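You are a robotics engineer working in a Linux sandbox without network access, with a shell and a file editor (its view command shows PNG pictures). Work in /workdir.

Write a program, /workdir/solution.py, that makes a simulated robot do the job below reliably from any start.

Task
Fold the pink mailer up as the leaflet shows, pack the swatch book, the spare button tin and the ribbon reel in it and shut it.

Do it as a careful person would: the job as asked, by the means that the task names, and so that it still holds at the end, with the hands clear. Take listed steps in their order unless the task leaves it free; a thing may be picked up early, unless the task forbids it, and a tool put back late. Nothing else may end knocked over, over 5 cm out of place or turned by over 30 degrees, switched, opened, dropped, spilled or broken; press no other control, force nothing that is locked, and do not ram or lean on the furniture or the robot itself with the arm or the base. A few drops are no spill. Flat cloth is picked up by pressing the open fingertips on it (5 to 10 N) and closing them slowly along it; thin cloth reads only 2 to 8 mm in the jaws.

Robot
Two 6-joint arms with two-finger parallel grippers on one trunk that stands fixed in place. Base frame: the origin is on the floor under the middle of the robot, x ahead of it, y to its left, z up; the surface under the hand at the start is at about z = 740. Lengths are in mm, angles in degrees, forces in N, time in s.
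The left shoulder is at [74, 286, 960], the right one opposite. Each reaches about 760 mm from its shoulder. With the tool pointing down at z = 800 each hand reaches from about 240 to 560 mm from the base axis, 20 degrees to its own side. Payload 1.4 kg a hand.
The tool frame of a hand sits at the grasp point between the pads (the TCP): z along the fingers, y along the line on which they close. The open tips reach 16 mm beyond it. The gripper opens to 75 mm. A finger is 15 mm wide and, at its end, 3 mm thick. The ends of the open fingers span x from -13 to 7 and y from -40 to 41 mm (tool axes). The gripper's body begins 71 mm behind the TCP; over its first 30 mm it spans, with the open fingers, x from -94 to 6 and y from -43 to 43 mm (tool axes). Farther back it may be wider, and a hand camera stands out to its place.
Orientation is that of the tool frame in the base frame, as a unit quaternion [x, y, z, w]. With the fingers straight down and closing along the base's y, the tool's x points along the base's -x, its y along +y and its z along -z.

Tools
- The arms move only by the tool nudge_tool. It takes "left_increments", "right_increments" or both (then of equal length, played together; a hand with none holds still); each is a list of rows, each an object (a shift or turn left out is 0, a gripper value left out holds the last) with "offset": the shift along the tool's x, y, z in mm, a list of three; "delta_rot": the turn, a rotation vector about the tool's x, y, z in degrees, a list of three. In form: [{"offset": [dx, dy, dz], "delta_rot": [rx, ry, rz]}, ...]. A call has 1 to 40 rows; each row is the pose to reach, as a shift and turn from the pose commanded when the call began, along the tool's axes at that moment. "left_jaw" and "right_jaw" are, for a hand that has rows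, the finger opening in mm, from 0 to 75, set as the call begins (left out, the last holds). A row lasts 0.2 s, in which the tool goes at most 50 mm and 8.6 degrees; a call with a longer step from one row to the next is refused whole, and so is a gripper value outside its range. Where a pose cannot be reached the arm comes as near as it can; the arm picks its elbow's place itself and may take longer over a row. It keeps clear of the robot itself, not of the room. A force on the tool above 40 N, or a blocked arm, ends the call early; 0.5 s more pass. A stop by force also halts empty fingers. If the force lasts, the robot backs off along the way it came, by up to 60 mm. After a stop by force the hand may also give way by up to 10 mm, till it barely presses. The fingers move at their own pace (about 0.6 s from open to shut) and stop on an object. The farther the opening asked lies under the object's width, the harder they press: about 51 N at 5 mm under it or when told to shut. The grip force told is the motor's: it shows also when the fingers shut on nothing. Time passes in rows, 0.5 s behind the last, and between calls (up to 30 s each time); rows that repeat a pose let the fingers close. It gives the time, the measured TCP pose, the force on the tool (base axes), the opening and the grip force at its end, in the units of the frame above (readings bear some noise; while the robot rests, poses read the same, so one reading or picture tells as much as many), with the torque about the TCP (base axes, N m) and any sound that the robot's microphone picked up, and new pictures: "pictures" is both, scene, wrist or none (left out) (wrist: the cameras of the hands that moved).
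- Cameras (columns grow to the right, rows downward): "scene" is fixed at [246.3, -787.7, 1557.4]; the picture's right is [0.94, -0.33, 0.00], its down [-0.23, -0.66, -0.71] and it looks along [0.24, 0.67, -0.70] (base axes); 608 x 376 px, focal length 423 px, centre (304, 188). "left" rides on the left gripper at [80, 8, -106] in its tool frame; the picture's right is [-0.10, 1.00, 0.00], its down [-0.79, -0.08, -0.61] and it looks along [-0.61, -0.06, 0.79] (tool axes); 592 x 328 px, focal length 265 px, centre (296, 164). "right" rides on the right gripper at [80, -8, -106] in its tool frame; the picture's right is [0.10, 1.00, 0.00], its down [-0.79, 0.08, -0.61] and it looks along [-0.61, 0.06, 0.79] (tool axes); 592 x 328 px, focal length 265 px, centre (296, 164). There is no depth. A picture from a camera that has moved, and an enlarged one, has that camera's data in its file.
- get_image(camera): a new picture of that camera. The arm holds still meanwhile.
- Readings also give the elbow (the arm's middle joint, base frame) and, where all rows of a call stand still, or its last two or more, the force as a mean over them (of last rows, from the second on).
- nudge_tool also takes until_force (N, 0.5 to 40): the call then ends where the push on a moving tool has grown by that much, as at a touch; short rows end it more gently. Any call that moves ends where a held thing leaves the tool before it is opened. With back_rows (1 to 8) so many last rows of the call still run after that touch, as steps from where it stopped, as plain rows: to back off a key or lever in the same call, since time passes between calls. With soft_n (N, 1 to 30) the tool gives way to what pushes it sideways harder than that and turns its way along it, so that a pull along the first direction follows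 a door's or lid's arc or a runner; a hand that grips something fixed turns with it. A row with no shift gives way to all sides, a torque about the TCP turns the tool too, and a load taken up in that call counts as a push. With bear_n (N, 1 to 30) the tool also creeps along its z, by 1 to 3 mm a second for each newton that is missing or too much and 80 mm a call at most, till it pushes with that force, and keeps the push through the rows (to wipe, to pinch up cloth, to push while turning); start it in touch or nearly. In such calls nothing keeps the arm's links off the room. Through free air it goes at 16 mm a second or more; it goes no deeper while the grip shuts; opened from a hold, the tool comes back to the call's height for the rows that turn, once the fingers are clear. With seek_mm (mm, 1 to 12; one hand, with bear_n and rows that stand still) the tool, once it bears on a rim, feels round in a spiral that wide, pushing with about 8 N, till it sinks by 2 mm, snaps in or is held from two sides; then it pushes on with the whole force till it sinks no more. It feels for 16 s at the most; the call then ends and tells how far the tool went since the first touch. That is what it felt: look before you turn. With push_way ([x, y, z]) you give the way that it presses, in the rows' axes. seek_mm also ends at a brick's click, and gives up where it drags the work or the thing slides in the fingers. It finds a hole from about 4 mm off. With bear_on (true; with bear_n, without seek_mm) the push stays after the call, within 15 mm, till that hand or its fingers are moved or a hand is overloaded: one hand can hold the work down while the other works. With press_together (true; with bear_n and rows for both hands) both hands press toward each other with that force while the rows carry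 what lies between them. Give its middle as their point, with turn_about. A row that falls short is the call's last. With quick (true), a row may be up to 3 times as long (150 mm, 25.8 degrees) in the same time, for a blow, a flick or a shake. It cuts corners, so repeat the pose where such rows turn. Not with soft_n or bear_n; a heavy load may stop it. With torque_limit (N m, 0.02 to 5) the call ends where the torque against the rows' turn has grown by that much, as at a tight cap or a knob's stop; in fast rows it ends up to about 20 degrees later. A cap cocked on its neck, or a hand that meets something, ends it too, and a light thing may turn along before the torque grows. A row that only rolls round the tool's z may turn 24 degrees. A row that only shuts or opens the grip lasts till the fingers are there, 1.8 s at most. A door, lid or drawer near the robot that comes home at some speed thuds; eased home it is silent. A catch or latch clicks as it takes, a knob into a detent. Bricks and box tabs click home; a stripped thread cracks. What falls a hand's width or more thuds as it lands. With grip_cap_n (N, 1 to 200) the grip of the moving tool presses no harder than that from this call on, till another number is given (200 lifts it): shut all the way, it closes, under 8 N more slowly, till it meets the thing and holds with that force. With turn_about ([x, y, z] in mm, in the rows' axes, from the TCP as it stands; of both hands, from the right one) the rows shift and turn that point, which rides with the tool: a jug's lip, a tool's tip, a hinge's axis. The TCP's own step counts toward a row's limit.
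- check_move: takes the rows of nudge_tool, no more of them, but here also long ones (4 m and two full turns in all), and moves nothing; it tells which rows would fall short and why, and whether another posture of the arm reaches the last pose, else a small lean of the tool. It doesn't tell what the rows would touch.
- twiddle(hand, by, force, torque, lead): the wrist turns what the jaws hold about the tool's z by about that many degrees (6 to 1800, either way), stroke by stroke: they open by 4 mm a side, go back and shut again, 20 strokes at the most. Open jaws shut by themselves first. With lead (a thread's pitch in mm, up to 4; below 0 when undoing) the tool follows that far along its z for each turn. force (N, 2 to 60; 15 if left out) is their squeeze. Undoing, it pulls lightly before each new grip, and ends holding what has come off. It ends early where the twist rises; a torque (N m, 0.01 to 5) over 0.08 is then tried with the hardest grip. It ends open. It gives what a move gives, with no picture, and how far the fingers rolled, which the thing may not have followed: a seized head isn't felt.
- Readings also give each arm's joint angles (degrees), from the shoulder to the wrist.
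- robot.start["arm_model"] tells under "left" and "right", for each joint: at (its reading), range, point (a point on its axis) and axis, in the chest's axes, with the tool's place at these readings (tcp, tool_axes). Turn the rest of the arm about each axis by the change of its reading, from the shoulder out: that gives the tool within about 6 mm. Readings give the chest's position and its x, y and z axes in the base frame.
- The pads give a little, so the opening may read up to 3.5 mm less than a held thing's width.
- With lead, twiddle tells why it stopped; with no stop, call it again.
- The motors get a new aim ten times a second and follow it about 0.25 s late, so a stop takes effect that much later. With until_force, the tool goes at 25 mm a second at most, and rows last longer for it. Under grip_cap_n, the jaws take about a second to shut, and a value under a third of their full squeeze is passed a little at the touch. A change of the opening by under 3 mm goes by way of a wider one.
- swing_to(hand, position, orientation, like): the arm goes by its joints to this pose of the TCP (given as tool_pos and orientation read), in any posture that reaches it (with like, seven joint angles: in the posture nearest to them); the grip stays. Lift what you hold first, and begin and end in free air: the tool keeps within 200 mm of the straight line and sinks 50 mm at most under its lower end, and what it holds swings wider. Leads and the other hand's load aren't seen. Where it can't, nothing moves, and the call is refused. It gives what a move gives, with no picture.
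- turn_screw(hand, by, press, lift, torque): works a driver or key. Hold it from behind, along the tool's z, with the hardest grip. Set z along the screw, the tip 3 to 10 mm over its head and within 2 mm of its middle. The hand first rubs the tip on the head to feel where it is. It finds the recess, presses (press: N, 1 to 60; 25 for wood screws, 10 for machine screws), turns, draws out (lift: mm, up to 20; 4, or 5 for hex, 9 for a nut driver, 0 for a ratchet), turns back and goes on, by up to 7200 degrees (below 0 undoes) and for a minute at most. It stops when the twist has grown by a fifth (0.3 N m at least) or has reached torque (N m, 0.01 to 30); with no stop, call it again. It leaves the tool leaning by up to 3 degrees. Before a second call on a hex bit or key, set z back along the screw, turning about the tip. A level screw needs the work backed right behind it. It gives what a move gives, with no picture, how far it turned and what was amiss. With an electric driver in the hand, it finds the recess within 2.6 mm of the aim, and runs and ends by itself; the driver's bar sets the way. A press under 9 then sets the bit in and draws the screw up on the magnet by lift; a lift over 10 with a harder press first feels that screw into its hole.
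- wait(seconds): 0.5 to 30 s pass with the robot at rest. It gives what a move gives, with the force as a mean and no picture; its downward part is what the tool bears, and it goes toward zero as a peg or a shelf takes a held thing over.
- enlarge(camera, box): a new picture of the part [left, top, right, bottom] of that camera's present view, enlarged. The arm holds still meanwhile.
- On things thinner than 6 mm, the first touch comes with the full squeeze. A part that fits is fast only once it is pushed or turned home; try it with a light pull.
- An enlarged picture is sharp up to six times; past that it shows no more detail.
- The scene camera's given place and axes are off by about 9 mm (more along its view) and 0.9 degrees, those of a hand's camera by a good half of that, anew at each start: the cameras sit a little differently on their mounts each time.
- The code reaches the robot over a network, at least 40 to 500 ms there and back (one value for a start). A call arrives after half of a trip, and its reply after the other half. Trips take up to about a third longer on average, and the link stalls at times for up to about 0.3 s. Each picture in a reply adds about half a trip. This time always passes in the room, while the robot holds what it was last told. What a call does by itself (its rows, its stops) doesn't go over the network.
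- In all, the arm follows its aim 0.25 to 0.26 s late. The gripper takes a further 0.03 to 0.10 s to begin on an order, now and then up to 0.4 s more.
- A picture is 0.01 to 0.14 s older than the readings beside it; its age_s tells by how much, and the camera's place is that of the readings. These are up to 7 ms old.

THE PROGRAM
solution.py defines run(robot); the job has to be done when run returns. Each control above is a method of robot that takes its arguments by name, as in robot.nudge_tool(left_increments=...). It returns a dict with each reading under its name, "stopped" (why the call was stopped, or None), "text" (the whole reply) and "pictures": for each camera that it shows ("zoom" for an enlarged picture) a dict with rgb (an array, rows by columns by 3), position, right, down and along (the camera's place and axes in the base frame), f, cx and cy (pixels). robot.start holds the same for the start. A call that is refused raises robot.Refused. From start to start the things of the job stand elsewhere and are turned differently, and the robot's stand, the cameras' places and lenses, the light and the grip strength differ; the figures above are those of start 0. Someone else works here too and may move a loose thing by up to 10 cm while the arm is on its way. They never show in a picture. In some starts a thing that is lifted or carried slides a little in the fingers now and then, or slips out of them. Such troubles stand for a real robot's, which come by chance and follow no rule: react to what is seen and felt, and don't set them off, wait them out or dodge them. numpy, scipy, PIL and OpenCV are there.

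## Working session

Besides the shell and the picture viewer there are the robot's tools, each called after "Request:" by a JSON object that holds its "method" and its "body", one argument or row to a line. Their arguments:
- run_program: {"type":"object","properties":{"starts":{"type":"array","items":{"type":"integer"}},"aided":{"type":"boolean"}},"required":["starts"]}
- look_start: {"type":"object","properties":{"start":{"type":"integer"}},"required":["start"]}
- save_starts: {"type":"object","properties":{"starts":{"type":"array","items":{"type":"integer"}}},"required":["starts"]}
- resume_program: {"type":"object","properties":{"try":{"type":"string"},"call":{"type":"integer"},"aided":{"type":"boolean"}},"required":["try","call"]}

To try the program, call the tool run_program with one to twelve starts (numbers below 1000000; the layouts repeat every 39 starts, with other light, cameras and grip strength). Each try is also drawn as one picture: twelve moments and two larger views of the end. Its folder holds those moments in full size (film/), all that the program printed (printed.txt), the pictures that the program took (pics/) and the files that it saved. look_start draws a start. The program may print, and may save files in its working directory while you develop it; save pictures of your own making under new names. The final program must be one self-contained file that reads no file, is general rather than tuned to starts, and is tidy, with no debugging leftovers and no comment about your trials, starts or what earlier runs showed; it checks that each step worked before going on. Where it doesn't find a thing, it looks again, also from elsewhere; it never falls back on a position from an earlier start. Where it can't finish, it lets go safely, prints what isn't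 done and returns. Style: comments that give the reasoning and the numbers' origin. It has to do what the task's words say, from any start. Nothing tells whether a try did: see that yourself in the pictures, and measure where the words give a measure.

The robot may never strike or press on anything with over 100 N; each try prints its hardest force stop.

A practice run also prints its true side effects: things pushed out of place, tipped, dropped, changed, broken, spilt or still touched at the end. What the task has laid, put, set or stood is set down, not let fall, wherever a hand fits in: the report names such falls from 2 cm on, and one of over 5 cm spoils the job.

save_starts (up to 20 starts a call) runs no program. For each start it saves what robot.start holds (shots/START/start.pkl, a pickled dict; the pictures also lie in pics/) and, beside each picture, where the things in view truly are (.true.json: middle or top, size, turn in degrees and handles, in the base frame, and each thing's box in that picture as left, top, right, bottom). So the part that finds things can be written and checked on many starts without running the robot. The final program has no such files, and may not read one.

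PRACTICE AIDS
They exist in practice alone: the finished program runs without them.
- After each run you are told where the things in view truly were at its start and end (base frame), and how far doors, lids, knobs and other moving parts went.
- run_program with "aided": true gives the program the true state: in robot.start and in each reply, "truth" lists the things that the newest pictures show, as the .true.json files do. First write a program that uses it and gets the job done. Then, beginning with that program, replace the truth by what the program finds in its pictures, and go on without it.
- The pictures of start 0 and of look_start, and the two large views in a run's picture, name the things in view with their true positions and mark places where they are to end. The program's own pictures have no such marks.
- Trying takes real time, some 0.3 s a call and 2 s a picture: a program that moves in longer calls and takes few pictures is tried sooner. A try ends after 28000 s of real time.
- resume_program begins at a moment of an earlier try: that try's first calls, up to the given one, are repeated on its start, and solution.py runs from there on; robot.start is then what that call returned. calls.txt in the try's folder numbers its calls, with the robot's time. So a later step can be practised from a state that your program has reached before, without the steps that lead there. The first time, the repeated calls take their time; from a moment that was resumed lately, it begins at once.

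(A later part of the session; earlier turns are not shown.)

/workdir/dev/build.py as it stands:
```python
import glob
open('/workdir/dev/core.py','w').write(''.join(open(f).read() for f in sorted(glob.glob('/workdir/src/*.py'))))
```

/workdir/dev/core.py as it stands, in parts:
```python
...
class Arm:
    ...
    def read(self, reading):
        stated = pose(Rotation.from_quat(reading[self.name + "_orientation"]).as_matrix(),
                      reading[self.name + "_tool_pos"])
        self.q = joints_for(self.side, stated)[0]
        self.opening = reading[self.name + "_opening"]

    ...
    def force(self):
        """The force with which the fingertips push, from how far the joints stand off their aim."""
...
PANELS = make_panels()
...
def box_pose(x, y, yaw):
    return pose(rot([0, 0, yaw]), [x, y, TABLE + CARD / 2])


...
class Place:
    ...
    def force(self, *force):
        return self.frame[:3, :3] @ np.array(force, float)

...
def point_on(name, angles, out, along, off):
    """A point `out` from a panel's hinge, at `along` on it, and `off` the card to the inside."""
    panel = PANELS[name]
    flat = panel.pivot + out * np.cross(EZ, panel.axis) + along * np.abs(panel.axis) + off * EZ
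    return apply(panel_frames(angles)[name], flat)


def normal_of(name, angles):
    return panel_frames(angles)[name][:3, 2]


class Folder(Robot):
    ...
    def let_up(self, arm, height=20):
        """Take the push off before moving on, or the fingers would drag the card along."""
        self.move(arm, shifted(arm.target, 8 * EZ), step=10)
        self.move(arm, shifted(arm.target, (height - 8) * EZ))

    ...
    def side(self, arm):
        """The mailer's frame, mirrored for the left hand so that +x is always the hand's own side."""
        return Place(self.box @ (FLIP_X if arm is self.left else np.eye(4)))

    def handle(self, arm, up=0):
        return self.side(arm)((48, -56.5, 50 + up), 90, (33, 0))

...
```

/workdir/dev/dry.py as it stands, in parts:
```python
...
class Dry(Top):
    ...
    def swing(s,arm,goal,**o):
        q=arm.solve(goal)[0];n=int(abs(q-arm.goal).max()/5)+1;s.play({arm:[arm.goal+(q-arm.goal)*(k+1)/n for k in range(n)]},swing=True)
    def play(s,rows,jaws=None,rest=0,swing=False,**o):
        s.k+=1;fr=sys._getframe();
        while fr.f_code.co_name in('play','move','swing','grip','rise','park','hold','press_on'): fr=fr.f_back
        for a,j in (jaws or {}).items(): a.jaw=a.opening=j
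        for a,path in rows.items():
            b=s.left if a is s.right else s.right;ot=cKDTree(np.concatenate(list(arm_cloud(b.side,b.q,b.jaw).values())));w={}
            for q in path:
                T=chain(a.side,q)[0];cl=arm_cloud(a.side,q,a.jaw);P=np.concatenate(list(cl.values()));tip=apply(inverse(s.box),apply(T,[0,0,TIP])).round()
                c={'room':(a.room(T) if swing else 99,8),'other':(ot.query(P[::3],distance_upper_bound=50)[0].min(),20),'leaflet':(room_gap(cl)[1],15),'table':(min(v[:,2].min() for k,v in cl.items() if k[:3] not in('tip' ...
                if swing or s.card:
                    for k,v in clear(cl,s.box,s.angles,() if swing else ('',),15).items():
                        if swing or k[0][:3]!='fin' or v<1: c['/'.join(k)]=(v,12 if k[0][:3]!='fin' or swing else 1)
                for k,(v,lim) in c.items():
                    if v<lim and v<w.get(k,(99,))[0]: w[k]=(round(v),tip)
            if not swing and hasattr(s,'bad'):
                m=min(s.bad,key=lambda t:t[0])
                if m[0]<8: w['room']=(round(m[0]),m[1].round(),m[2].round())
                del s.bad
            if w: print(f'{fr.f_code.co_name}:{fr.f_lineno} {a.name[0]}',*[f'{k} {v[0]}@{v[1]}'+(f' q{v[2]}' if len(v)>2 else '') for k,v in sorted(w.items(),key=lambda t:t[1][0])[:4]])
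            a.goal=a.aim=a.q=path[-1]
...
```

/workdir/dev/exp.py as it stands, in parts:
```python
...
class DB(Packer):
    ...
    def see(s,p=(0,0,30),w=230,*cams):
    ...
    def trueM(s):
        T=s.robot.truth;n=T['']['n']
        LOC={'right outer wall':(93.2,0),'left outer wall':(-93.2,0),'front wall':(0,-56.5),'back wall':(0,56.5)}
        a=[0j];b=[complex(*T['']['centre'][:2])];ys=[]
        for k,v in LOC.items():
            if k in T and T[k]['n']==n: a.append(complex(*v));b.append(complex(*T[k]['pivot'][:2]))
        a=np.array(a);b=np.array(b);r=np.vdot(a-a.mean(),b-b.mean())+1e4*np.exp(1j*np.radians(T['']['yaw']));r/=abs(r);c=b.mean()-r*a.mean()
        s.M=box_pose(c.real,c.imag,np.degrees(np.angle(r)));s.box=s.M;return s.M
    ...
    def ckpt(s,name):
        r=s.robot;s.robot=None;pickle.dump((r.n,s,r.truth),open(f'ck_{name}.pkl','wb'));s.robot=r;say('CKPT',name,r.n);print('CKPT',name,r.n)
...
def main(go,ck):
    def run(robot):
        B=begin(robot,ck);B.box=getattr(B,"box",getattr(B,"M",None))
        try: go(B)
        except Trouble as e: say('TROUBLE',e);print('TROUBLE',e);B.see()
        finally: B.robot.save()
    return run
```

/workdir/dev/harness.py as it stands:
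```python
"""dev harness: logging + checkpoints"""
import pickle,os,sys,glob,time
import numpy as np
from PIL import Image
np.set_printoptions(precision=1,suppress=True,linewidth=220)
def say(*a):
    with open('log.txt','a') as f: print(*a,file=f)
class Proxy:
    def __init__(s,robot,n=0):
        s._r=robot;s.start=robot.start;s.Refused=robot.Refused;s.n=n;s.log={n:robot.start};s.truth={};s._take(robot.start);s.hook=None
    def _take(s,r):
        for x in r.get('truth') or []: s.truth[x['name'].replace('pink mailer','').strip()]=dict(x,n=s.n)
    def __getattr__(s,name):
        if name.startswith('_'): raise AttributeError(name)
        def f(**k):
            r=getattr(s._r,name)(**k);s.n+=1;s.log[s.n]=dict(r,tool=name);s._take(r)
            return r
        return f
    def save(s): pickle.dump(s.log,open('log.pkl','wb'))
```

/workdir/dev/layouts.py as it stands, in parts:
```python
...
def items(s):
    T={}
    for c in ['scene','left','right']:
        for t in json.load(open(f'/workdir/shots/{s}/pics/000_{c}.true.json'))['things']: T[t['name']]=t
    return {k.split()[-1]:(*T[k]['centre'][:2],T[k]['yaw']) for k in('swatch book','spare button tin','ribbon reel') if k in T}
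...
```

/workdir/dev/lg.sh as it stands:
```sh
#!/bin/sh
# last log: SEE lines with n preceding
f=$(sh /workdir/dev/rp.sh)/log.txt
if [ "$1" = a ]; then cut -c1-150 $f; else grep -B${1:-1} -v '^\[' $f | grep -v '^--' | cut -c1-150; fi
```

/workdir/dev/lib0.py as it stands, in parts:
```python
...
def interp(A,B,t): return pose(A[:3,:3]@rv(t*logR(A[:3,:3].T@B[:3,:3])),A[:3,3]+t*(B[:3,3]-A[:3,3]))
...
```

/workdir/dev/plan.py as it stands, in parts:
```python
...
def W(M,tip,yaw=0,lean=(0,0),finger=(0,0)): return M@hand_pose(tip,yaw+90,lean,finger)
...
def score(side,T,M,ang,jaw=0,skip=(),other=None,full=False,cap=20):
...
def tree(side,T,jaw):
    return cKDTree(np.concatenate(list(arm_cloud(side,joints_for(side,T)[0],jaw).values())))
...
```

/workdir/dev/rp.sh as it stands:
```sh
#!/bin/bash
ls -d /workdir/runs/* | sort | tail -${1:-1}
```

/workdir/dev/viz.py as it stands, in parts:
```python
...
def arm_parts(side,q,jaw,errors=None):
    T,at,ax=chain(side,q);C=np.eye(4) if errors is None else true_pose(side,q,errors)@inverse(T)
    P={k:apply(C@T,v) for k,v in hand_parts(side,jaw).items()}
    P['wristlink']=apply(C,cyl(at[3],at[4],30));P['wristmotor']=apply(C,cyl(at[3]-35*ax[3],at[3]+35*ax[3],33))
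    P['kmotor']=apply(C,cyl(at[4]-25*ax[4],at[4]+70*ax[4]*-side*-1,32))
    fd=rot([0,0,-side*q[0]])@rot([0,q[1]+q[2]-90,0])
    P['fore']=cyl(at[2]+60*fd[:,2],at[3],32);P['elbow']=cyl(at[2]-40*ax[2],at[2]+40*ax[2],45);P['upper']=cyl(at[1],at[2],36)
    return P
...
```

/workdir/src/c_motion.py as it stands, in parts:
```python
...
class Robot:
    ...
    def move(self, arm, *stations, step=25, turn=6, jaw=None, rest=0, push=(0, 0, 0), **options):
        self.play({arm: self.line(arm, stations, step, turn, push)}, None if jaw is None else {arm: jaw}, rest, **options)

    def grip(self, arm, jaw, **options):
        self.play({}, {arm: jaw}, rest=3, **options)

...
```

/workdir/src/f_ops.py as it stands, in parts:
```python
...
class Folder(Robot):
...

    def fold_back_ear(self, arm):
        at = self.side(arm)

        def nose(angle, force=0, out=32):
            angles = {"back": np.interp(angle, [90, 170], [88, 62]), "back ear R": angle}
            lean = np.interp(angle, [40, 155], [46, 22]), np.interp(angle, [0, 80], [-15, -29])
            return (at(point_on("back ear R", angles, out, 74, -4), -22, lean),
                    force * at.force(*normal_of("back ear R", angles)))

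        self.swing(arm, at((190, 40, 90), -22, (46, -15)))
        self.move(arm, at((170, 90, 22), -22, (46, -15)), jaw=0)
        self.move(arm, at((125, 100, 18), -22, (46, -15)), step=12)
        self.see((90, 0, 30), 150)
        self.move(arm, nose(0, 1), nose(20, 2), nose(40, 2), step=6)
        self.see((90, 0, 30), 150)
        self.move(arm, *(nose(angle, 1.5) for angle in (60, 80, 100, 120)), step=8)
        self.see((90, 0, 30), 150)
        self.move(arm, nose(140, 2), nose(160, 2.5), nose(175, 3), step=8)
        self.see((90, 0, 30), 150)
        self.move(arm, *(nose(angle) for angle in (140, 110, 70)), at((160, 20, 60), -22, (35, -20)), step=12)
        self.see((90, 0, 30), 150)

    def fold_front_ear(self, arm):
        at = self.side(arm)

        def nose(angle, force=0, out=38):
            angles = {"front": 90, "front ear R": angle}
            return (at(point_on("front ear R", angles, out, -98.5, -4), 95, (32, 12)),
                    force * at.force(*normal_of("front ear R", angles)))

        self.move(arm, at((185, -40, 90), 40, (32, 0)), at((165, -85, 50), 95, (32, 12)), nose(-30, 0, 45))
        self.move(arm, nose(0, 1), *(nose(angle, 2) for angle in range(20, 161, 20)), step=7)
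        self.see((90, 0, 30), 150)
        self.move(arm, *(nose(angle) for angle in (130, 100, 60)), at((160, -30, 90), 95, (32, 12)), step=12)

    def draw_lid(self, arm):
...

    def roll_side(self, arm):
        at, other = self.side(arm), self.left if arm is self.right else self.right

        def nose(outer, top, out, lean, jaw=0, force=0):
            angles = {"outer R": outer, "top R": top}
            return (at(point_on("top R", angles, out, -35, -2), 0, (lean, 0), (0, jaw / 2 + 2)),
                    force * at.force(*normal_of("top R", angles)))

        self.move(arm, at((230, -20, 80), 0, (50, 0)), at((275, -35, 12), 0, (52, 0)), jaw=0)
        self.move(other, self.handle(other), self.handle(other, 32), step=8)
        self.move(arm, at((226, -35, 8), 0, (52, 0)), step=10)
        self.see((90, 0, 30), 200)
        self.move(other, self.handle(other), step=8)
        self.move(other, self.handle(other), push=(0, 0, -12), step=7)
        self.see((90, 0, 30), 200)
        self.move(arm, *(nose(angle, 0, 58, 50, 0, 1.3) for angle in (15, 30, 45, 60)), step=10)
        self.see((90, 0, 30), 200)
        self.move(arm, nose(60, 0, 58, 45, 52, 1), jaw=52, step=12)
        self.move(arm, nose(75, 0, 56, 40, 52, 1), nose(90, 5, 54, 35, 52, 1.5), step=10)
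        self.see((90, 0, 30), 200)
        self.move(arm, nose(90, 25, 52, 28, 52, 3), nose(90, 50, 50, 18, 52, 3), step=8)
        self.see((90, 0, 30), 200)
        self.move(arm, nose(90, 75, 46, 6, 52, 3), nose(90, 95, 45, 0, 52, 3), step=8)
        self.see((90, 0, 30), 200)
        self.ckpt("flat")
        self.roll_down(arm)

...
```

```bash
cd /workdir; cat > solution.py <<'E'
import sys
sys.path.insert(0,'/workdir/dev')
from exp import *
def go(B):
    R=B.right;L=B.left;B.see();B.trueM();at=B.side(R);al=B.side(L)
    S=lambda:B.see((90,0,30),200)
    def fork(x,z,jaw,force=0,lean=0): return at((x,-35,z),0,(lean,0),(0,-jaw/2)),(0,0,-force)
    B.move(R,fork(97,66,52,3),step=6);S()
    B.let_up(L,10);B.grip(L,45);B.move(L,B.handle(L,50));S()
    def hook(angle,x,force=0):
        a={"back":angle}
        return (al(point_on("back",a,135,x,-4),-60,(50,-5)),force*al.force(*normal_of("back",a)))
    B.move(L,al((185,-20,120),0,(40,0)),hook(80,175),hook(52,170),hook(52,110),jaw=0)
    B.move(L,hook(75,110),hook(92,110,1),step=12);S()
    B.ckpt('drawn')
    B.move(R,fork(95,60,52,3,8),step=6);S()
    B.move(R,fork(95,58,40,5,8),jaw=40,step=6);S()
    B.move(R,fork(95,56,30,7,8),jaw=30,step=6);S()
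    B.move(R,fork(95,45,30,7,0),step=4);S()
    B.move(R,fork(95,38,22,7,0),jaw=22,step=4);S()
    B.move(R,fork(95,28,16,8,0),jaw=16,step=4);S()
    B.move(R,fork(95,18,12,10,0),jaw=12,step=4);S()
    B.move(R,fork(95,14,9,10,0),jaw=6,step=4);S()
    B.move(R,fork(95,18,9),step=4);S()
    B.move(R,fork(95,18,50),jaw=50,step=6,rest=3);S()
run=main(go,(46,'flat'))
E
```

```text
(no output)
```

Request:
{"method": "resume_program", "body": {
  "try": "046_start16",
  "call": 218,
  "aided": true
}}

```text
start 16: the program ran to its end; ended at 477 s after 17 calls; force stops 0; side effects: mailer right side is still touched; mailer right inner is still touched; mailer left dust is still touched; picture: runs/050_start16/film.png
truly, at the start (base frame, mm): pink mailer middle [399.0, 109.0, 741.0], turned -14.0 degrees; swatch book middle [300.0, 452.0, 748.0], turned 52.0 degrees; pink mailer inside top [400.0, 113.0, 743.0], turned -14.0 degrees; spare button tin middle [408.0, -145.0, 748.0], turned -2.0 degrees; ribbon reel middle [335.0, -71.0, 748.0], turned -163.0 degrees; pink mailer left front ear middle [264.0, 49.0, 741.0], turned to -0.0 degrees (shut 90.0, open 0.0); pink mailer front wall middle [376.0, 19.0, 741.0], turned to 0.0 degrees (shut 90.0, open 0.0); pink mailer left back ear middle [309.0, 226.0, 741.0], turned to 0.0 degrees (shut 90.0, open 0.0); pink mailer left lid wing middle [338.0, 314.0, 741.0], turned to 0.0 degrees (shut 90.0, open 0.0); pink mailer left outer wall middle [273.0, 141.0, 741.0], turned to -0.0 degrees (shut 90.0, open 0.0); pink mailer left wall top middle [234.0, 151.0, 741.0], turned to 0.0 degrees (shut 90.0, open 0.0); pink mailer back wall middle [421.0, 200.0, 741.0], turned to -0.0 degrees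 (shut 90.0, open 0.0); pink mailer left inner wall middle [196.0, 161.0, 741.0], turned to 0.0 degrees (shut 90.0, open 0.0); pink mailer lid middle [444.0, 288.0, 741.0], turned to -0.0 degrees (shut 90.0, open 0.0); pink mailer right front ear middle [488.0, -8.0, 741.0], turned to -0.0 degrees (shut 90.0, open 0.0); pink mailer tuck flap middle [465.0, 373.0, 741.0], turned to -0.0 degrees (shut 90.0, open 0.0)
truly, at the end (base frame, mm): pink mailer middle [349.0, 18.0, 749.0], turned -73.0 degrees; swatch book middle [261.0, 500.0, 748.0], turned 60.0 degrees; pink mailer inside top [353.0, 19.0, 751.0], turned -73.0 degrees; spare button tin middle [287.0, -399.0, 748.0], turned 44.0 degrees; ribbon reel middle [359.0, -421.0, 748.0], turned -163.0 degrees; pink mailer left lid wing middle [413.0, 140.0, 879.0], turned to 12.6 degrees (shut 90.0, open 0.0); pink mailer right front ear middle [341.0, -81.0, 780.0], turned to 90.9 degrees (shut 90.0, open 0.0); pink mailer right wall top middle [377.0, -76.0, 817.0], turned to 51.9 degrees (shut 90.0, open 0.0); pink mailer right inner wall middle [370.0, -51.0, 792.0], turned to 93.5 degrees (shut 90.0, open 0.0); pink mailer right outer wall middle [377.0, -75.0, 779.0], turned to 88.6 degrees (shut 90.0, open 0.0); pink mailer right back ear middle [421.0, -58.0, 785.0], turned to 88.9 degrees (shut 90.0, open 0.0); pink mailer front wall middle [291.0, -3.0, 785.0], turned to 82.4 degrees (shut 90.0, open 0.0); pink mailer lid middle [449.0, 39.0, 869.0], turned to 3.6 degrees (shut 90.0, open 0.0); pink mailer left back ear middle [387.0, 146.0, 790.0], turned to -8.1 degrees (shut 90.0, open 0.0); pink mailer tuck flap middle [479.0, 41.0, 952.0], turned to -0.8 degrees (shut 90.0, open 0.0); pink mailer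 back wall middle [417.0, 36.0, 784.0], turned to 67.0 degrees (shut 90.0, open 0.0)
truly, parts that move: pink mailer left front ear turns from 90 (shut) to 0 (open) degrees: -0 at the start, -10.5 to -0 on the way, -10.5 at the end; pink mailer front wall turns from 90 (shut) to 0 (open) degrees: 0 at the start, 0 to 90.5 on the way, 82.4 at the end; pink mailer left back ear turns from 90 (shut) to 0 (open) degrees: 0 at the start, -8.1 to 0 on the way, -8.1 at the end; pink mailer left lid wing turns from 90 (shut) to 0 (open) degrees: 0 at the start, 0 to 16.2 on the way, 12.6 at the end; pink mailer left outer wall turns from 90 (shut) to 0 (open) degrees: -0 at the start, -0 to 0.5 on the way, 0.1 at the end; pink mailer left wall top turns from 90 (shut) to 0 (open) degrees: 0 at the start, 0 to 0 on the way, 0 at the end; pink mailer back wall turns from 90 (shut) to 0 (open) degrees: -0 at the start, -0 to 67 on the way, 67 at the end; pink mailer left inner wall turns from 90 (shut) to 0 (open) degrees: 0 at the start, 0 to 0 on the way, 0 at the end
CKPT drawn 229
TROUBLE a move ended early: stopped in row 2 (right hand): the held thing left the tool; the commanded pose is now the measured one
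```

```bash
cd /workdir; sh dev/lg.sh a
```

```text
   SEE 219: box 377 8 742 -88.0 0 LfrontE=-10 front=90 LbackE=-8 back=62 RfrontE=91 RbackE=87 Router=85 Rtop=72 Rinner=28
[220] r 71,-35,67 off 0,0,1 F 0.1,0.2,-3.7 o52 
   SEE 221: box 377 8 742 -88.0 0 back=63 RbackE=95 Router=89 Rtop=67 Rinner=38
[222] l -48,-58,51 off 0,1,-5 F -1.4,-0.8,2.5 o2 
[223] l -49,-59,54 off -1,-0,-3 F -0.5,-0.5,1.4 o2 
[224] l -49,-58,54 off -1,0,-3 F -0.3,-0.4,1.0 o45 
[225] l -47,-58,100 off 1,-1,-0 F 0.1,0.1,-0.1 o45 
   SEE 226: box 377 11 741 -89.0 0 front=83 Rwing=1 RbackE=88 Router=87 Rinner=41
[227] l -111,141,98 off -1,-1,-6 F -0.2,0.0,0.1 o0 
[228] l -115,58,133 off -5,2,-2 F 1.9,-1.7,-1.0 o0 
   SEE 229: box 357 16 751 -78.0 5 Lwing=16 back=66 lid=6 tuck=-1 RbackE=89 Rtop=66 Rinner=49
CKPT drawn 229
[230] r 74,-39,60 off 4,-4,-4 F -0.3,0.0,-1.5 o52 
   SEE 231: box 350 17 750 -74.0 5 Lwing=14 lid=4 RbackE=88 Rtop=65 Rinner=55
[232] r 78,-38,55 off 3,-3,-6 F 0.1,-0.0,-1.7 o40 
   SEE 233: box 349 19 750 -73.0 5 front=82 Lwing=13 back=67 Router=88 Rtop=60 Rinner=74
[234] r 81,-38,54 off 0,0,0 F 0.0,0.0,0.0 o34 stopped in row 2 (right hand): the held thing left the tool; the commanded pose is now the measured one
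TROUBLE a move ended early: stopped in row 2 (right hand): the held thing left the tool; the commanded pose is now the measured one
   SEE 235: box 349 18 749 -73.0 5 RbackE=89 Router=89 Rtop=52 Rinner=93
```

```bash
cd /workdir
ls runs | tail -3
```

```text
048_start16
049_start16
050_start16
```

```bash
cd /workdir/dev; cat > t2.py <<'E'
from dry import *
M=box_pose(380,0,-90);D=Dry(M);ot=tree(1,D.handle(D.left),3)
res=[]
for yaw in (-90,-60,40,65,90,110):
  for lx in (10,22,34,46):
    for ly in (-10,-22,-34):
      sc=[]
      for ear,walls in ((60,(68,85)),(95,(62,85)),(130,(58,80)),(170,(52,72))):
        m=[]
        for w in walls:
          a={'back':w,'back ear R':ear,'front':90,'front ear R':-10}
          m.append(score(-1,W(M,point_on('back ear R',a,40,85,-5),yaw,(lx,ly)),M,a,0,('back ear R',),ot))
        sc.append(round(min(m)))
      res.append((sc,yaw,lx,ly))
for k in range(4): print(k,[(r[0],r[1:]) for r in sorted(res,key=lambda r:-r[0][k]-.2*sum(r[0]))[:5]])
E
time python3 t2.py
```

```text
0 [([18, 19, 20, 3], (-60, 46, -22)), ([15, 20, 20, 20], (90, 46, -22)), ([20, 15, 9, 2], (-90, 34, -10)), ([20, 20, 9, -3], (-60, 46, -10)), ([16, 20, 20, 10], (110, 46, -10))]
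1 [([15, 20, 20, 20], (90, 46, -22)), ([16, 20, 20, 10], (110, 46, -10)), ([18, 19, 20, 3], (-60, 46, -22)), ([6, 18, 20, 20], (90, 34, -22)), ([8, 20, 17, 6], (40, 34, -34))]
2 [([15, 20, 20, 20], (90, 46, -22)), ([16, 20, 20, 10], (110, 46, -10)), ([6, 18, 20, 20], (90, 34, -22)), ([9, 17, 20, 17], (65, 46, -22)), ([6, 17, 20, 18], (65, 34, -22))]
3 [([15, 20, 20, 20], (90, 46, -22)), ([15, 17, 14, 20], (110, 46, -22)), ([6, 18, 20, 20], (90, 34, -22)), ([6, 17, 18, 20], (110, 34, -22)), ([6, 17, 20, 18], (65, 34, -22))]
real	0m5.276s
user	0m5.269s
sys	0m0.109s
```

```bash
cd /workdir; python3 - <<'E'
p='src/f_ops.py';s=open(p).read()
a=s.index("    def fold_back_ear");b=s.index("    def fold_front_ear")
s=s[:a]+'''    def fold_back_ear(self, arm):
        at = self.side(arm)

        def nose(angle, force=0, out=34):
            angles = {"back": 87, "back ear R": angle}
            return (at(point_on("back ear R", angles, out, 76, -4), -22, (46, np.interp(angle, [0, 80], [-15, -25]))),
                    force * at.force(*normal_of("back ear R", angles)))

        self.swing(arm, at((190, 40, 90), -22, (46, -15)))
        self.move(arm, at((170, 88, 24), -22, (46, -15)), jaw=0)
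        self.move(arm, at((125, 90, 20), -22, (46, -15)), step=12)
        self.move(arm, nose(0, 1), nose(20, 2.5), nose(40, 2.5), nose(60, 2.5), nose(80, 2.5), nose(95, 2.5), step=7)
        self.see((90, 0, 30), 150)
        self.move(arm, nose(70), nose(45), at((175, 40, 50), -22, (46, -20)), at((200, 0, 70), 35, (46, -20)), step=14)
        self.see((90, 0, 30), 150)

        def shove(angle, force=0, out=41):
            angles = {"back": np.interp(angle, [60, 175], [80, 58]), "back ear R": angle}
            return (at(point_on("back ear R", angles, out, 84, -5), 90, (46, -22)),
                    force * at.force(*normal_of("back ear R", angles)))

        self.move(arm, at((175, 45, 50), 90, (46, -22)), shove(25, 0, 48), step=14)
        self.see((90, 0, 30), 150)
        self.move(arm, shove(50), shove(70, 1), shove(90, 2), shove(110, 2.2), step=7)
        self.see((90, 0, 30), 150)
        self.move(arm, shove(130, 2.2), shove(150, 2.2), step=7)
        self.see((90, 0, 30), 150)
        self.move(arm, shove(175, 2.5), step=7)
        self.see((90, 0, 30), 150)
        self.move(arm, *(shove(angle) for angle in (150, 120, 90, 60)), at((165, 10, 60), 90, (40, -10)), step=12)
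        self.see((90, 0, 30), 150)

'''+s[b:]
s=s.replace("""        self.move(arm, at((185, -40, 90), 40, (32, 0)), at((165, -85, 50), 95, (32, 12)), nose(-30, 0, 45))""",
"""        self.move(arm, at((175, -60, 70), 95, (32, 12)), at((165, -85, 50), 95, (32, 12)), nose(-30, 0, 45))""")
a=s.index("    def roll_side")
s=s[:a]+'''    def under_flap(self, arm, outer, top, out, lean, jaw=0, force=0):
        at, angles = self.side(arm), {"outer R": outer, "top R": top}
        return (at(point_on("top R", angles, out, -35, -2), 0, (lean, 0), (0, jaw / 2 + 2)),
                force * at.force(*normal_of("top R", angles)))

    def start_side(self, arm):
        at, other = self.side(arm), self.left if arm is self.right else self.right
        self.move(arm, at((230, -20, 80), 0, (50, 0)), at((275, -35, 12), 0, (52, 0)), jaw=0)
        self.move(other, self.handle(other), self.handle(other, 32), step=8)
        self.move(arm, at((226, -35, 8), 0, (52, 0)), step=10)
        self.move(other, self.handle(other), step=8)
        self.move(other, self.handle(other), push=(0, 0, -12), step=7)
        self.move(arm, *(self.under_flap(arm, angle, 0, 58, 50, 0, 1.3) for angle in (15, 30, 45, 55)), step=10)
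        self.see((90, 0, 30), 200)
        self.move(arm, *(self.under_flap(arm, angle, 0, out, 50) for angle, out in ((35, 58), (20, 62), (15, 105))), step=14)
        self.move(arm, at((270, -35, 130), 0, (45, 0)))
        self.see((90, 0, 30), 200)

    def roll_side(self, arm):
        at = self.side(arm)

        def nose(*values):
            return self.under_flap(arm, *values)

        self.move(arm, at((270, -35, 130), 0, (45, 0)), nose(12, 0, 105, 50), nose(12, 0, 58, 50), jaw=0)
        self.move(arm, *(nose(angle, 0, 58, 50, 0, 1) for angle in (30, 45, 60)), step=10)
        self.move(arm, nose(60, 0, 58, 45, 52, 1), jaw=52, step=12)
        self.move(arm, nose(75, 0, 56, 40, 52, 1), nose(90, 5, 54, 35, 52, 1.5), step=10)
        self.see((90, 0, 30), 200)
        self.move(arm, nose(90, 25, 52, 28, 52, 3), nose(90, 50, 50, 18, 52, 3), step=8)
        self.see((90, 0, 30), 200)
        self.move(arm, nose(90, 75, 46, 6, 52, 3), nose(90, 95, 45, 0, 52, 3), step=8)
        self.see((90, 0, 30), 200)
        self.ckpt("flat")
        self.roll_down(arm)

    def roll_down(self, arm):
        at = self.side(arm)

        def fork(x, z, jaw, force=0):
            return at((x, -35, z), 0, (0, 0), (0, -jaw / 2)), (0, 0, -force)

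        self.move(arm, fork(97, 62, 52, 3), fork(95, 52, 52, 3), step=6)
        self.see((90, 0, 30), 200)
        for jaw, z, force in ((42, 45, 4), (33, 38, 5), (25, 31, 6), (18, 24, 6), (12, 17, 6), (6, 13, 6)):
            self.move(arm, fork(95, z, jaw, force), jaw=jaw, step=6)
            self.see((90, 0, 30), 200)
        self.move(arm, fork(95, 15, 40), jaw=40, step=6, rest=3)
        self.see((90, 0, 30), 200)
'''
open(p,'w').write(s)
E
python3 dev/build.py; cd dev; cat > t1.py <<'E'
from dry import *
D=Dry(box_pose(378,0,-90),{'back':68,'front':88});D.move(D.left,D.handle(D.left),jaw=3);R=D.right
D.fold_back_ear(R);D.angles['back ear R']=90;D.fold_front_ear(R);D.angles['front ear R']=90;D.start_side(R);D.draw_lid(R);D.roll_side(R)
E
python3 t1.py; cat > ../solution.py <<'E'
import sys
sys.path.insert(0,'/workdir/dev')
from exp import *
def go(B):
    R=B.right;L=B.left;B.trueM();B.let_up(L,10);B.grip(L,45);B.move(L,B.handle(L),step=10);B.grip(L,0);B.box=box_pose(378,0,-90);B.move(L,B.handle(L,1),step=10);B.move(L,B.handle(L),push=(0,0,-12),step=7);B.see();B.trueM()
    B.fold_back_ear(R);B.fold_front_ear(R);B.ckpt('earsR');B.start_side(R);B.draw_lid(R);B.ckpt('drawn');B.roll_side(R);B.ckpt('R')
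run=main(go,(45,'C'))
E
```

```text
draw_lid:658 r leaflet 4@[170. 133. 111.]
```

Request:
{"method": "resume_program", "body": {
  "try": "045_start16",
  "call": 173,
  "aided": true
}}

```text
start 16: the program ran to its end; ended at 485 s after 69 calls; force stops 0; side effects: mailer front is still touched; mailer right side is still touched; mailer right roll is still touched; mailer right inner is still touched; picture: runs/051_start16/film.png
truly, at the start (base frame, mm): pink mailer middle [399.0, 109.0, 741.0], turned -14.0 degrees; swatch book middle [300.0, 452.0, 748.0], turned 52.0 degrees; pink mailer inside top [400.0, 113.0, 743.0], turned -14.0 degrees; spare button tin middle [408.0, -145.0, 748.0], turned -2.0 degrees; ribbon reel middle [335.0, -71.0, 748.0], turned -163.0 degrees; pink mailer left front ear middle [264.0, 49.0, 741.0], turned to -0.0 degrees (shut 90.0, open 0.0); pink mailer front wall middle [376.0, 19.0, 741.0], turned to 0.0 degrees (shut 90.0, open 0.0); pink mailer left back ear middle [309.0, 226.0, 741.0], turned to 0.0 degrees (shut 90.0, open 0.0); pink mailer left lid wing middle [338.0, 314.0, 741.0], turned to 0.0 degrees (shut 90.0, open 0.0); pink mailer left outer wall middle [273.0, 141.0, 741.0], turned to -0.0 degrees (shut 90.0, open 0.0); pink mailer left wall top middle [234.0, 151.0, 741.0], turned to 0.0 degrees (shut 90.0, open 0.0); pink mailer back wall middle [421.0, 200.0, 741.0], turned to -0.0 degrees (shut 90.0, open 0.0); pink mailer left inner wall middle [196.0, 161.0, 741.0], turned to 0.0 degrees (shut 90.0, open 0.0); pink mailer lid middle [444.0, 288.0, 741.0], turned to -0.0 degrees (shut 90.0, open 0.0); pink mailer right front ear middle [488.0, -8.0, 741.0], turned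 to -0.0 degrees (shut 90.0, open 0.0); pink mailer tuck flap middle [465.0, 373.0, 741.0], turned to -0.0 degrees (shut 90.0, open 0.0)
truly, at the end (base frame, mm): pink mailer middle [379.0, 11.0, 741.0], turned -88.0 degrees; swatch book middle [261.0, 500.0, 748.0], turned 60.0 degrees; pink mailer inside top [383.0, 11.0, 743.0], turned -88.0 degrees; spare button tin middle [287.0, -399.0, 748.0], turned 44.0 degrees; ribbon reel middle [359.0, -421.0, 748.0], turned -163.0 degrees; pink mailer right wall top middle [383.0, -78.0, 815.0], turned to 73.4 degrees (shut 90.0, open 0.0); pink mailer right inner wall middle [381.0, -39.0, 815.0], turned to 19.1 degrees (shut 90.0, open 0.0); pink mailer right outer wall middle [383.0, -82.0, 778.0], turned to 90.4 degrees (shut 90.0, open 0.0); pink mailer front wall middle [323.0, 9.0, 778.0], turned to 89.6 degrees (shut 90.0, open 0.0); pink mailer right front ear middle [351.0, -79.0, 777.0], turned to 91.7 degrees (shut 90.0, open 0.0); pink mailer left front ear middle [314.0, 123.0, 777.0], turned to -10.4 degrees (shut 90.0, open 0.0); pink mailer right back ear middle [420.0, -75.0, 780.0], turned to 94.9 degrees (shut 90.0, open 0.0); pink mailer right lid wing middle [461.0, -95.0, 867.0], turned to 1.2 degrees (shut 90.0, open 0.0); pink mailer left outer wall middle [374.0, 141.0, 742.0], turned to 0.4 degrees (shut 90.0, open 0.0); pink mailer back wall middle [442.0, 13.0, 778.0], turned to 80.8 degrees (shut 90.0, open 0.0); pink mailer lid middle [458.0, 14.0, 868.0], turned to -1.6 degrees (shut 90.0, open 0.0)
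truly, parts that move: pink mailer left front ear turns from 90 (shut) to 0 (open) degrees: -0 at the start, -10.6 to -0 on the way, -10.4 at the end; pink mailer front wall turns from 90 (shut) to 0 (open) degrees: 0 at the start, 0 to 91.8 on the way, 89.6 at the end; pink mailer left back ear turns from 90 (shut) to 0 (open) degrees: 0 at the start, -8 to 0 on the way, -7.8 at the end; pink mailer left lid wing turns from 90 (shut) to 0 (open) degrees: 0 at the start, 0 to 0 on the way, -0 at the end; pink mailer left outer wall turns from 90 (shut) to 0 (open) degrees: -0 at the start, -0 to 0.6 on the way, 0.4 at the end; pink mailer left wall top turns from 90 (shut) to 0 (open) degrees: 0 at the start, 0 to 0 on the way, -0 at the end; pink mailer back wall turns from 90 (shut) to 0 (open) degrees: -0 at the start, -0 to 92.4 on the way, 80.8 at the end; pink mailer left inner wall turns from 90 (shut) to 0 (open) degrees: 0 at the start, 0 to 0 on the way, -0 at the end
CKPT earsR 202
CKPT drawn 217
CKPT flat 226
CKPT R 242
```

```bash
cd /workdir; sh dev/lg.sh 1
```

```text
[180] l -53,-57,46 off -1,4,-1 F -0.2,-0.4,-9.9 o2 
   SEE 181: box 378 4 742 -90.0 0 LfrontE=-11 front=90 LbackE=-8 back=70 lid=-1 RfrontE=-11
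[185] r 88,19,22 off -3,-4,1 F -0.7,0.0,0.2 o0 
   SEE 186: box 378 4 742 -90.0 0 LfrontE=-10 back=83 RbackE=96
[187] r 201,-2,69 off 1,-2,-1 F -0.7,0.9,-0.4 o0 
   SEE 188: box 378 4 742 -90.0 0 RbackE=49
[189] r 138,41,27 off 2,-5,-3 F 0.3,-0.2,0.9 o0 
   SEE 190: box 378 4 742 -90.0 0
[191] r 79,32,43 off -2,4,4 F -1.0,-0.2,0.9 o0 
   SEE 192: box 378 4 742 -90.0 0 back=71 RbackE=112
[193] r 59,54,40 off 2,7,4 F -2.3,1.9,-2.0 o0 
   SEE 194: box 378 4 742 -90.0 0 back=61 RbackE=147
[195] r 54,70,31 off 4,7,3 F -2.2,2.2,-2.1 o0 
   SEE 196: box 378 4 741 -90.0 0 back=48 RbackE=172
[197] r 165,9,60 off 0,-1,0 F -0.4,0.1,-0.7 o0 
   SEE 198: box 378 4 741 -90.0 0 back=63 RfrontE=-10 RbackE=91
[200] r 57,-46,40 off 1,-7,-2 F -0.0,-1.1,0.9 o0 
   SEE 201: box 378 5 742 -89.0 0 RfrontE=172
[202] r 159,-30,89 off -1,-0,-1 F 0.1,-0.1,0.4 o0 
CKPT earsR 202
[208] r 170,-38,103 off -1,-3,-2 F 0.6,-0.0,1.7 o0 
   SEE 209: box 376 8 742 -90.0 0 back=64 RfrontE=92 Router=45 Rtop=8 Rinner=8
[211] r 269,-35,129 off -1,1,-1 F 1.3,-0.6,1.2 o0 
   SEE 212: box 376 8 742 -90.0 0 Rtop=1 Rinner=1
[214] r 125,48,133 off 0,-1,-2 F 0.8,-1.1,0.2 o0 
   SEE 215: box 376 8 743 -90.0 2 front=92 back=92 lid=2 Rwing=5
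[216] r 175,93,129 off -0,-0,-1 F -0.2,0.4,0.4 o0 
   SEE 217: box 376 8 742 -90.0 0 front=90 back=84 Rwing=2
CKPT drawn 217
[221] r 110,-35,113 off -3,-0,2 F -0.0,0.0,0.3 o52 
   SEE 222: box 376 8 742 -90.0 0 Router=87 Rtop=5 Rinner=4
[223] r 76,-34,100 off -7,1,2 F -0.2,0.1,-2.1 o52 
   SEE 224: box 376 8 742 -90.0 0 lid=1 Router=90 Rtop=36 Rinner=14
[225] r 74,-18,86 off -2,17,14 F -1.4,-1.2,-11.3 o52 
   SEE 226: box 379 11 741 -88.0 0 back=83 RfrontE=91 Rtop=64 Rinner=10
CKPT flat 226
[227] r 60,-4,75 off -10,31,23 F -1.6,-2.2,-13.9 o52 
   SEE 228: box 379 11 741 -88.0 0 back=82 lid=-2 RbackE=92 Rtop=76 Rinner=12
[229] r 61,-2,73 off -13,33,28 F -2.7,-1.7,-16.5 o42 
   SEE 230: box 379 11 741 -88.0 0 lid=-3 RfrontE=94 Rwing=1 RbackE=93 Rinner=14
[231] r 66,-1,70 off -13,34,32 F -3.6,-1.2,-18.9 o34 
   SEE 232: box 379 11 741 -88.0 0 RfrontE=97 RbackE=94 Rtop=78 Rinner=15
[233] r 71,0,69 off -12,35,38 F -4.6,-0.6,-23.0 o26 
   SEE 234: box 379 11 741 -88.0 0 RfrontE=100 Rtop=79 Rinner=16
[235] r 74,-1,67 off -13,34,43 F -5.2,0.2,-26.1 o19 
   SEE 236: box 379 11 741 -88.0 0 RfrontE=99 Rtop=80 Rinner=18
[237] r 76,-1,64 off -13,34,47 F -5.8,0.7,-28.5 o14 
   SEE 238: box 379 11 741 -88.0 0 lid=-4 RfrontE=100 RbackE=95 Router=91 Rtop=81 Rinner=22
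[239] r 78,-1,64 off -14,34,51 F -6.2,1.2,-30.9 o10 
   SEE 240: box 379 11 741 -88.0 0 back=83 Rtop=83 Rinner=28
[241] r 63,3,71 off -12,38,56 F -6.5,0.3,-26.0 o40 
   SEE 242: box 379 11 741 -88.0 0 back=81 lid=-2 RfrontE=92 Router=90 Rtop=73 Rinner=19
CKPT R 242
```

```bash
cd /workdir; ls runs/051_start16/film | head -20; python3 -c "
from PIL import Image
im=Image.open('runs/051_start16/film.png');print(im.size);w,h=im.size;im.crop((0,int(h*.6),w,h)).resize((1200,int(h*.4*1200/w))).save('dev/a.png')"
```

```text
00_365s.png
01_389s.png
02_389s.png
03_410s.png
04_410s.png
05_432s.png
06_432s.png
07_456s.png
08_456s.png
09_480s.png
10_480s.png
11_485s.png
(1280, 1000)
```

View /workdir/dev/a.png

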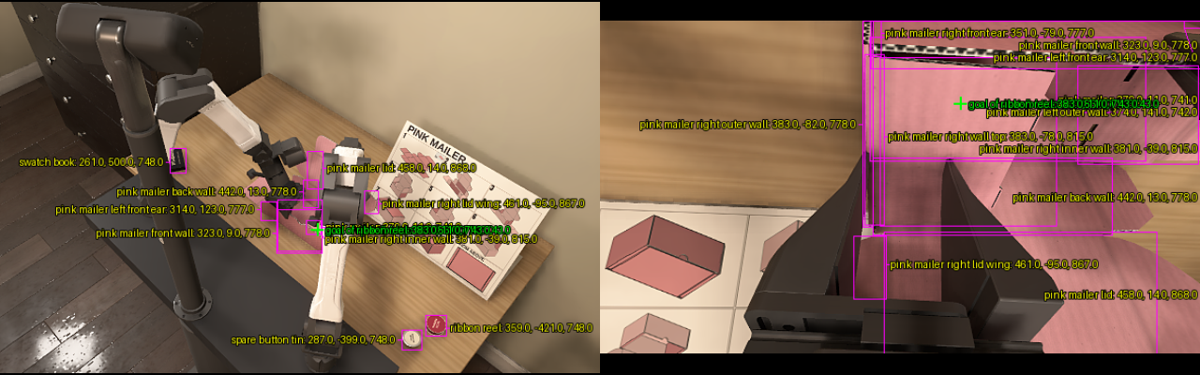

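```bash
cd /workdir; sed -i 's/at\[4\]+70\*ax\[4\]/at[4]+90*ax[4]/g' dev/viz.py; python3 - <<'E'
p='src/f_ops.py';s=open(p).read()
s=s.replace("""point_on("top R", angles, out, -35, -2), 0, (lean, 0), (0, jaw / 2 + 2)),""","""point_on("top R", angles, out, -22, -2), 0, (lean, -16), (0, jaw / 2 + 2)),""")
s=s.replace("return at((x, -35, z), 0, (0, 0), (0, -jaw / 2)), (0, 0, -force)","return at((x, -22, z), 0, (0, -16), (0, -jaw / 2)), (0, 0, -force)")
s=s.replace("""        self.move(arm, at((230, -20, 80), 0, (50, 0)), at((275, -35, 12), 0, (52, 0)), jaw=0)""","""        self.move(arm, at((230, -20, 80), 0, (50, 0)), at((275, -28, 12), 0, (52, -8)), jaw=0)""")
s=s.replace("at((226, -35, 8), 0, (52, 0))","at((226, -28, 8), 0, (52, -8))")
open(p,'w').write(s)
E
python3 dev/build.py; cd dev; cat > t1.py <<'E'
from dry import *
D=Dry(box_pose(378,0,-90),{'back':88,'front':88,'back ear R':90,'front ear R':90});D.move(D.left,D.handle(D.left),jaw=3);R=D.right
D.start_side(R);D.card=True;D.only=('back','lid','tuck','wing R','wing L','front');D.roll_side(R)
E
python3 - <<'E'
p='dry.py';s=open(p).read()
s=s.replace("                        if swing or k[0][:3]!='fin' or v<1:","                        if not swing and k[1] not in getattr(s,'only',PANELS): continue\n                        if swing or k[0][:3]!='fin' or v<1:")
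open(p,'w').write(s)
E
python3 t1.py; cat > ../solution.py <<'E'
import sys
sys.path.insert(0,'/workdir/dev')
from exp import *
def go(B):
    R=B.right;L=B.left;B.see();B.trueM();B.roll_side(R);B.ckpt('R')
run=main(go,(51,'drawn'))
E
```

```text
roll_side:695 r wristlink/tuck 9@[ 76. -22.  71.]
roll_down:706 r wristlink/tuck 5@[ 69. -22.  52.]
roll_down:709 r wristlink/tuck 4@[ 74. -22.  45.]
roll_down:709 r wristlink/tuck 3@[ 79. -22.  38.]
roll_down:709 r wristlink/tuck 3@[ 82. -22.  31.]
roll_down:709 r wristlink/tuck 2@[ 86. -22.  24.]
roll_down:709 r wristlink/tuck 2@[ 89. -22.  17.]
roll_down:709 r wristlink/tuck 2@[ 92. -22.  13.]
roll_down:711 r wristlink/tuck 3@[ 75. -22.  15.]
```

Request:
{"method": "resume_program", "body": {
  "try": "051_start16",
  "call": 217,
  "aided": true
}}

```text
start 16: the program ran to its end; ended at 483 s after 22 calls; force stops 0; side effects: mailer front is still touched; picture: runs/052_start16/film.png
truly, at the start (base frame, mm): pink mailer middle [399.0, 109.0, 741.0], turned -14.0 degrees; swatch book middle [300.0, 452.0, 748.0], turned 52.0 degrees; pink mailer inside top [400.0, 113.0, 743.0], turned -14.0 degrees; spare button tin middle [408.0, -145.0, 748.0], turned -2.0 degrees; ribbon reel middle [335.0, -71.0, 748.0], turned -163.0 degrees; pink mailer left front ear middle [264.0, 49.0, 741.0], turned to -0.0 degrees (shut 90.0, open 0.0); pink mailer front wall middle [376.0, 19.0, 741.0], turned to 0.0 degrees (shut 90.0, open 0.0); pink mailer left back ear middle [309.0, 226.0, 741.0], turned to 0.0 degrees (shut 90.0, open 0.0); pink mailer left lid wing middle [338.0, 314.0, 741.0], turned to 0.0 degrees (shut 90.0, open 0.0); pink mailer left outer wall middle [273.0, 141.0, 741.0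], turned to -0.0 degrees (shut 90.0, open 0.0); pink mailer left wall top middle [234.0, 151.0, 741.0], turned to 0.0 degrees (shut 90.0, open 0.0); pink mailer back wall middle [421.0, 200.0, 741.0], turned to -0.0 degrees (shut 90.0, open 0.0); pink mailer left inner wall middle [196.0, 161.0, 741.0], turned to 0.0 degrees (shut 90.0, open 0.0); pink mailer lid middle [444.0, 288.0, 741.0], turned to -0.0 degrees (shut 90.0, open 0.0); pink mailer right front ear middle [488.0, -8.0, 741.0], turned to -0.0 degrees (shut 90.0, open 0.0); pink mailer tuck flap middle [465.0, 373.0, 741.0], turned to -0.0 degrees (shut 90.0, open 0.0)
truly, at the end (base frame, mm): pink mailer middle [377.0, 7.0, 742.0], turned -90.0 degrees; swatch book middle [261.0, 500.0, 748.0], turned 60.0 degrees; pink mailer inside top [381.0, 7.0, 743.0], turned -90.0 degrees; spare button tin middle [287.0, -399.0, 748.0], turned 44.0 degrees; ribbon reel middle [359.0, -421.0, 748.0], turned -163.0 degrees; pink mailer right front ear middle [346.0, -83.0, 778.0], turned to 89.5 degrees (shut 90.0, open 0.0); pink mailer right inner wall middle [377.0, -79.0, 782.0], turned to 109.6 degrees (shut 90.0, open 0.0); pink mailer right outer wall middle [377.0, -86.0, 779.0], turned to 89.9 degrees (shut 90.0, open 0.0); pink mailer right wall top middle [377.0, -82.0, 817.0], turned to 69.3 degrees (shut 90.0, open 0.0); pink mailer front wall middle [320.0, 7.0, 778.0], turned to 89.8 degrees (shut 90.0, open 0.0); pink mailer left front ear middle [315.0, 122.0, 777.0], turned to -10.4 degrees (shut 90.0, open 0.0); pink mailer right back ear middle [412.0, -83.0, 780.0], turned to 89.6 degrees (shut 90.0, open 0.0); pink mailer left outer wall middle [376.0, 137.0, 742.0], turned to 0.5 degrees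 (shut 90.0, open 0.0); pink mailer back wall middle [437.0, 8.0, 778.0], turned to 83.6 degrees (shut 90.0, open 0.0); pink mailer left back ear middle [440.0, 123.0, 776.0], turned to -7.8 degrees (shut 90.0, open 0.0); pink mailer right lid wing middle [446.0, -101.0, 869.0], turned to 1.4 degrees (shut 90.0, open 0.0)
truly, parts that move: pink mailer left front ear turns from 90 (shut) to 0 (open) degrees: -0 at the start, -10.6 to -0 on the way, -10.4 at the end; pink mailer front wall turns from 90 (shut) to 0 (open) degrees: 0 at the start, 0 to 91.8 on the way, 89.8 at the end; pink mailer left back ear turns from 90 (shut) to 0 (open) degrees: 0 at the start, -8 to 0 on the way, -7.8 at the end; pink mailer left lid wing turns from 90 (shut) to 0 (open) degrees: 0 at the start, 0 to 0 on the way, -0 at the end; pink mailer left outer wall turns from 90 (shut) to 0 (open) degrees: -0 at the start, -0 to 0.6 on the way, 0.5 at the end; pink mailer left wall top turns from 90 (shut) to 0 (open) degrees: 0 at the start, 0 to 0 on the way, -0 at the end; pink mailer back wall turns from 90 (shut) to 0 (open) degrees: -0 at the start, -0 to 92.4 on the way, 83.6 at the end; pink mailer left inner wall turns from 90 (shut) to 0 (open) degrees: 0 at the start, 0 to 0 on the way, -0 at the end
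CKPT flat 227
TROUBLE a move ended early: stopped in row 2 (right hand): the held thing left the tool; the commanded pose is now the measured one
```

```bash
cd /workdir; sh dev/lg.sh 1
```

```text
   SEE 218: box 376 8 742 -90.0 0
[222] r 111,-19,113 off -3,0,1 F -0.0,-0.2,0.6 o52 
   SEE 223: box 376 8 742 -90.0 0 Router=89 Rtop=5 Rinner=4
[224] r 79,-22,99 off -3,-1,1 F -0.7,0.0,-1.6 o52 
   SEE 225: box 376 8 742 -90.0 0 lid=1 Router=90 Rtop=40 Rinner=14
[226] r 76,-23,72 off -1,-1,1 F 0.4,0.5,-3.5 o52 
   SEE 227: box 376 8 742 -90.0 0 RfrontE=91 RbackE=92 Router=86 Rtop=87
CKPT flat 227
[228] r 70,-24,52 off 1,-2,-0 F 0.1,0.4,-3.1 o52 
   SEE 229: box 376 8 742 -90.0 0 Router=90 Rtop=84 Rinner=37
[230] r 73,-26,40 off -1,-4,-5 F 0.9,-0.6,-0.5 o42 
   SEE 231: box 376 8 742 -90.0 0 RfrontE=92 RbackE=90 Rtop=92 Rinner=46
[232] r 82,-28,32 off 3,-6,-6 F 0.3,-0.3,-1.8 o33 
   SEE 233: box 376 8 742 -90.0 0 back=85 RbackE=89 Rtop=93 Rinner=63
[234] r 83,-29,25 off -0,-7,-6 F 0.8,0.1,-2.5 o25 
   SEE 235: box 376 8 742 -90.0 0 RfrontE=90 Router=89 Rtop=94 Rinner=69
[236] r 84,-29,25 off -3,-7,1 F -0.0,1.7,-7.9 o20 
   SEE 237: box 376 8 741 -90.0 0 back=84 Rwing=1 RbackE=90 Router=90 Rtop=81 Rinner=86
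[238] r 90,-30,25 off 0,0,0 F 0.0,0.0,0.0 o12 stopped in row 2 (right hand): the held thing left the tool; the commanded pose is now the measured one
TROUBLE a move ended early: stopped in row 2 (right hand): the held thing left the tool; the commanded pose is now the measured one
   SEE 239: box 377 7 742 -90.0 0 Rtop=69 Rinner=110
```

```bash
cd /workdir; python3 -c "
import pickle
L=pickle.load(open('runs/052_start16/log.pkl','rb'))
for n in (236,238):
  print({k:v for k,v in L[n].items() if k not in('text','truth','pictures') and 'joint' not in k and 'chest' not in k and not k.startswith('left')})
print(L[238]['text'][-600:])
print([ (t['name'],{k:v for k,v in t.items() if k not in('name','box')}) for t in L[239]['truth'] if 'right inner' in t['name'] or 'top' in t['name']])
"; python3 dev/show.py -c 2 l 237-239
```

```text
{'stopped': None, 'time_s': 481.1, 'right_tool_pos': [338.5, -63.1, 785.2], 'right_orientation': [0.032, 0.989, 0.04, 0.141], 'right_wrist_force': [-1.8, -0.5, 13.3], 'right_wrist_torque': [0.19, -0.07, -0.09], 'right_opening': 20.2, 'right_grasp_force': 17.3, 'right_elbow': [171.0, -209.9, 1193.9], 'tool': 'nudge_tool'}
{'stopped': 'stopped in row 2 (right hand): the held thing left the tool; the commanded pose is now the measured one', 'time_s': 482.6, 'right_tool_pos': [337.5, -68.8, 785.9], 'right_orientation': [0.03, 0.989, 0.034, 0.14], 'right_wrist_force': [-0.6, -0.2, 0.7], 'right_wrist_torque': [0.0, 0.01, 0.01], 'right_opening': 11.5, 'right_grasp_force': 0.0, 'right_elbow': [170.1, -212.1, 1194.9], 'stopped in row 2 (right hand)': 'the held thing left the tool; the commanded pose is now the measured one', 'tool': 'nudge_tool'}
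ft_elbow: [153.9, 235.0, 1207.0]
right_tool_pos: [337.5, -68.8, 785.9]
right_orientation: [0.03, 0.989, 0.034, 0.14]
right_wrist_force: [-0.6, -0.2, 0.7]
right_wrist_torque: [0.0, 0.01, 0.01]
right_opening: 11.5
right_grasp_force: 0.0
right_joint angles: [38.6, 27.2, 0.0, 117.6, 20.2, 97.4, 41.1]
right_elbow: [170.1, -212.1, 1194.9]
right joints allow a turn about the tool's z of: [70.0, -90.0]
chest position: [-0.2, 0.1, 960.0]
chest axes: [[1.0, 0.0, 0.0], [0.0, 1.0, 0.0], [0.0, 0.0, 1.0]]
stopped in row 2 (right hand): the held thing left the tool; the commanded pose is now the measured one
[('pink mailer right inner wall', {'centre': [377.0, -79.0, 782.0], 'handles': [[377.0, -78.0, 753.0]], 'moves': 'turns', 'axis': [-1.0, 0.0, 0.0], 'pivot': [377.0, -79.0, 818.0], 'now': 109.6, 'shut_open': [90.0, 0.0]}), ('pink mailer right wall top', {'centre': [377.0, -82.0, 817.0], 'moves': 'turns', 'axis': [-1.0, 0.0, 0.0], 'pivot': [377.0, -86.0, 815.0], 'now': 69.3, 'shut_open': [90.0, 0.0]})]
['237 zoom', '239 zoom']
```

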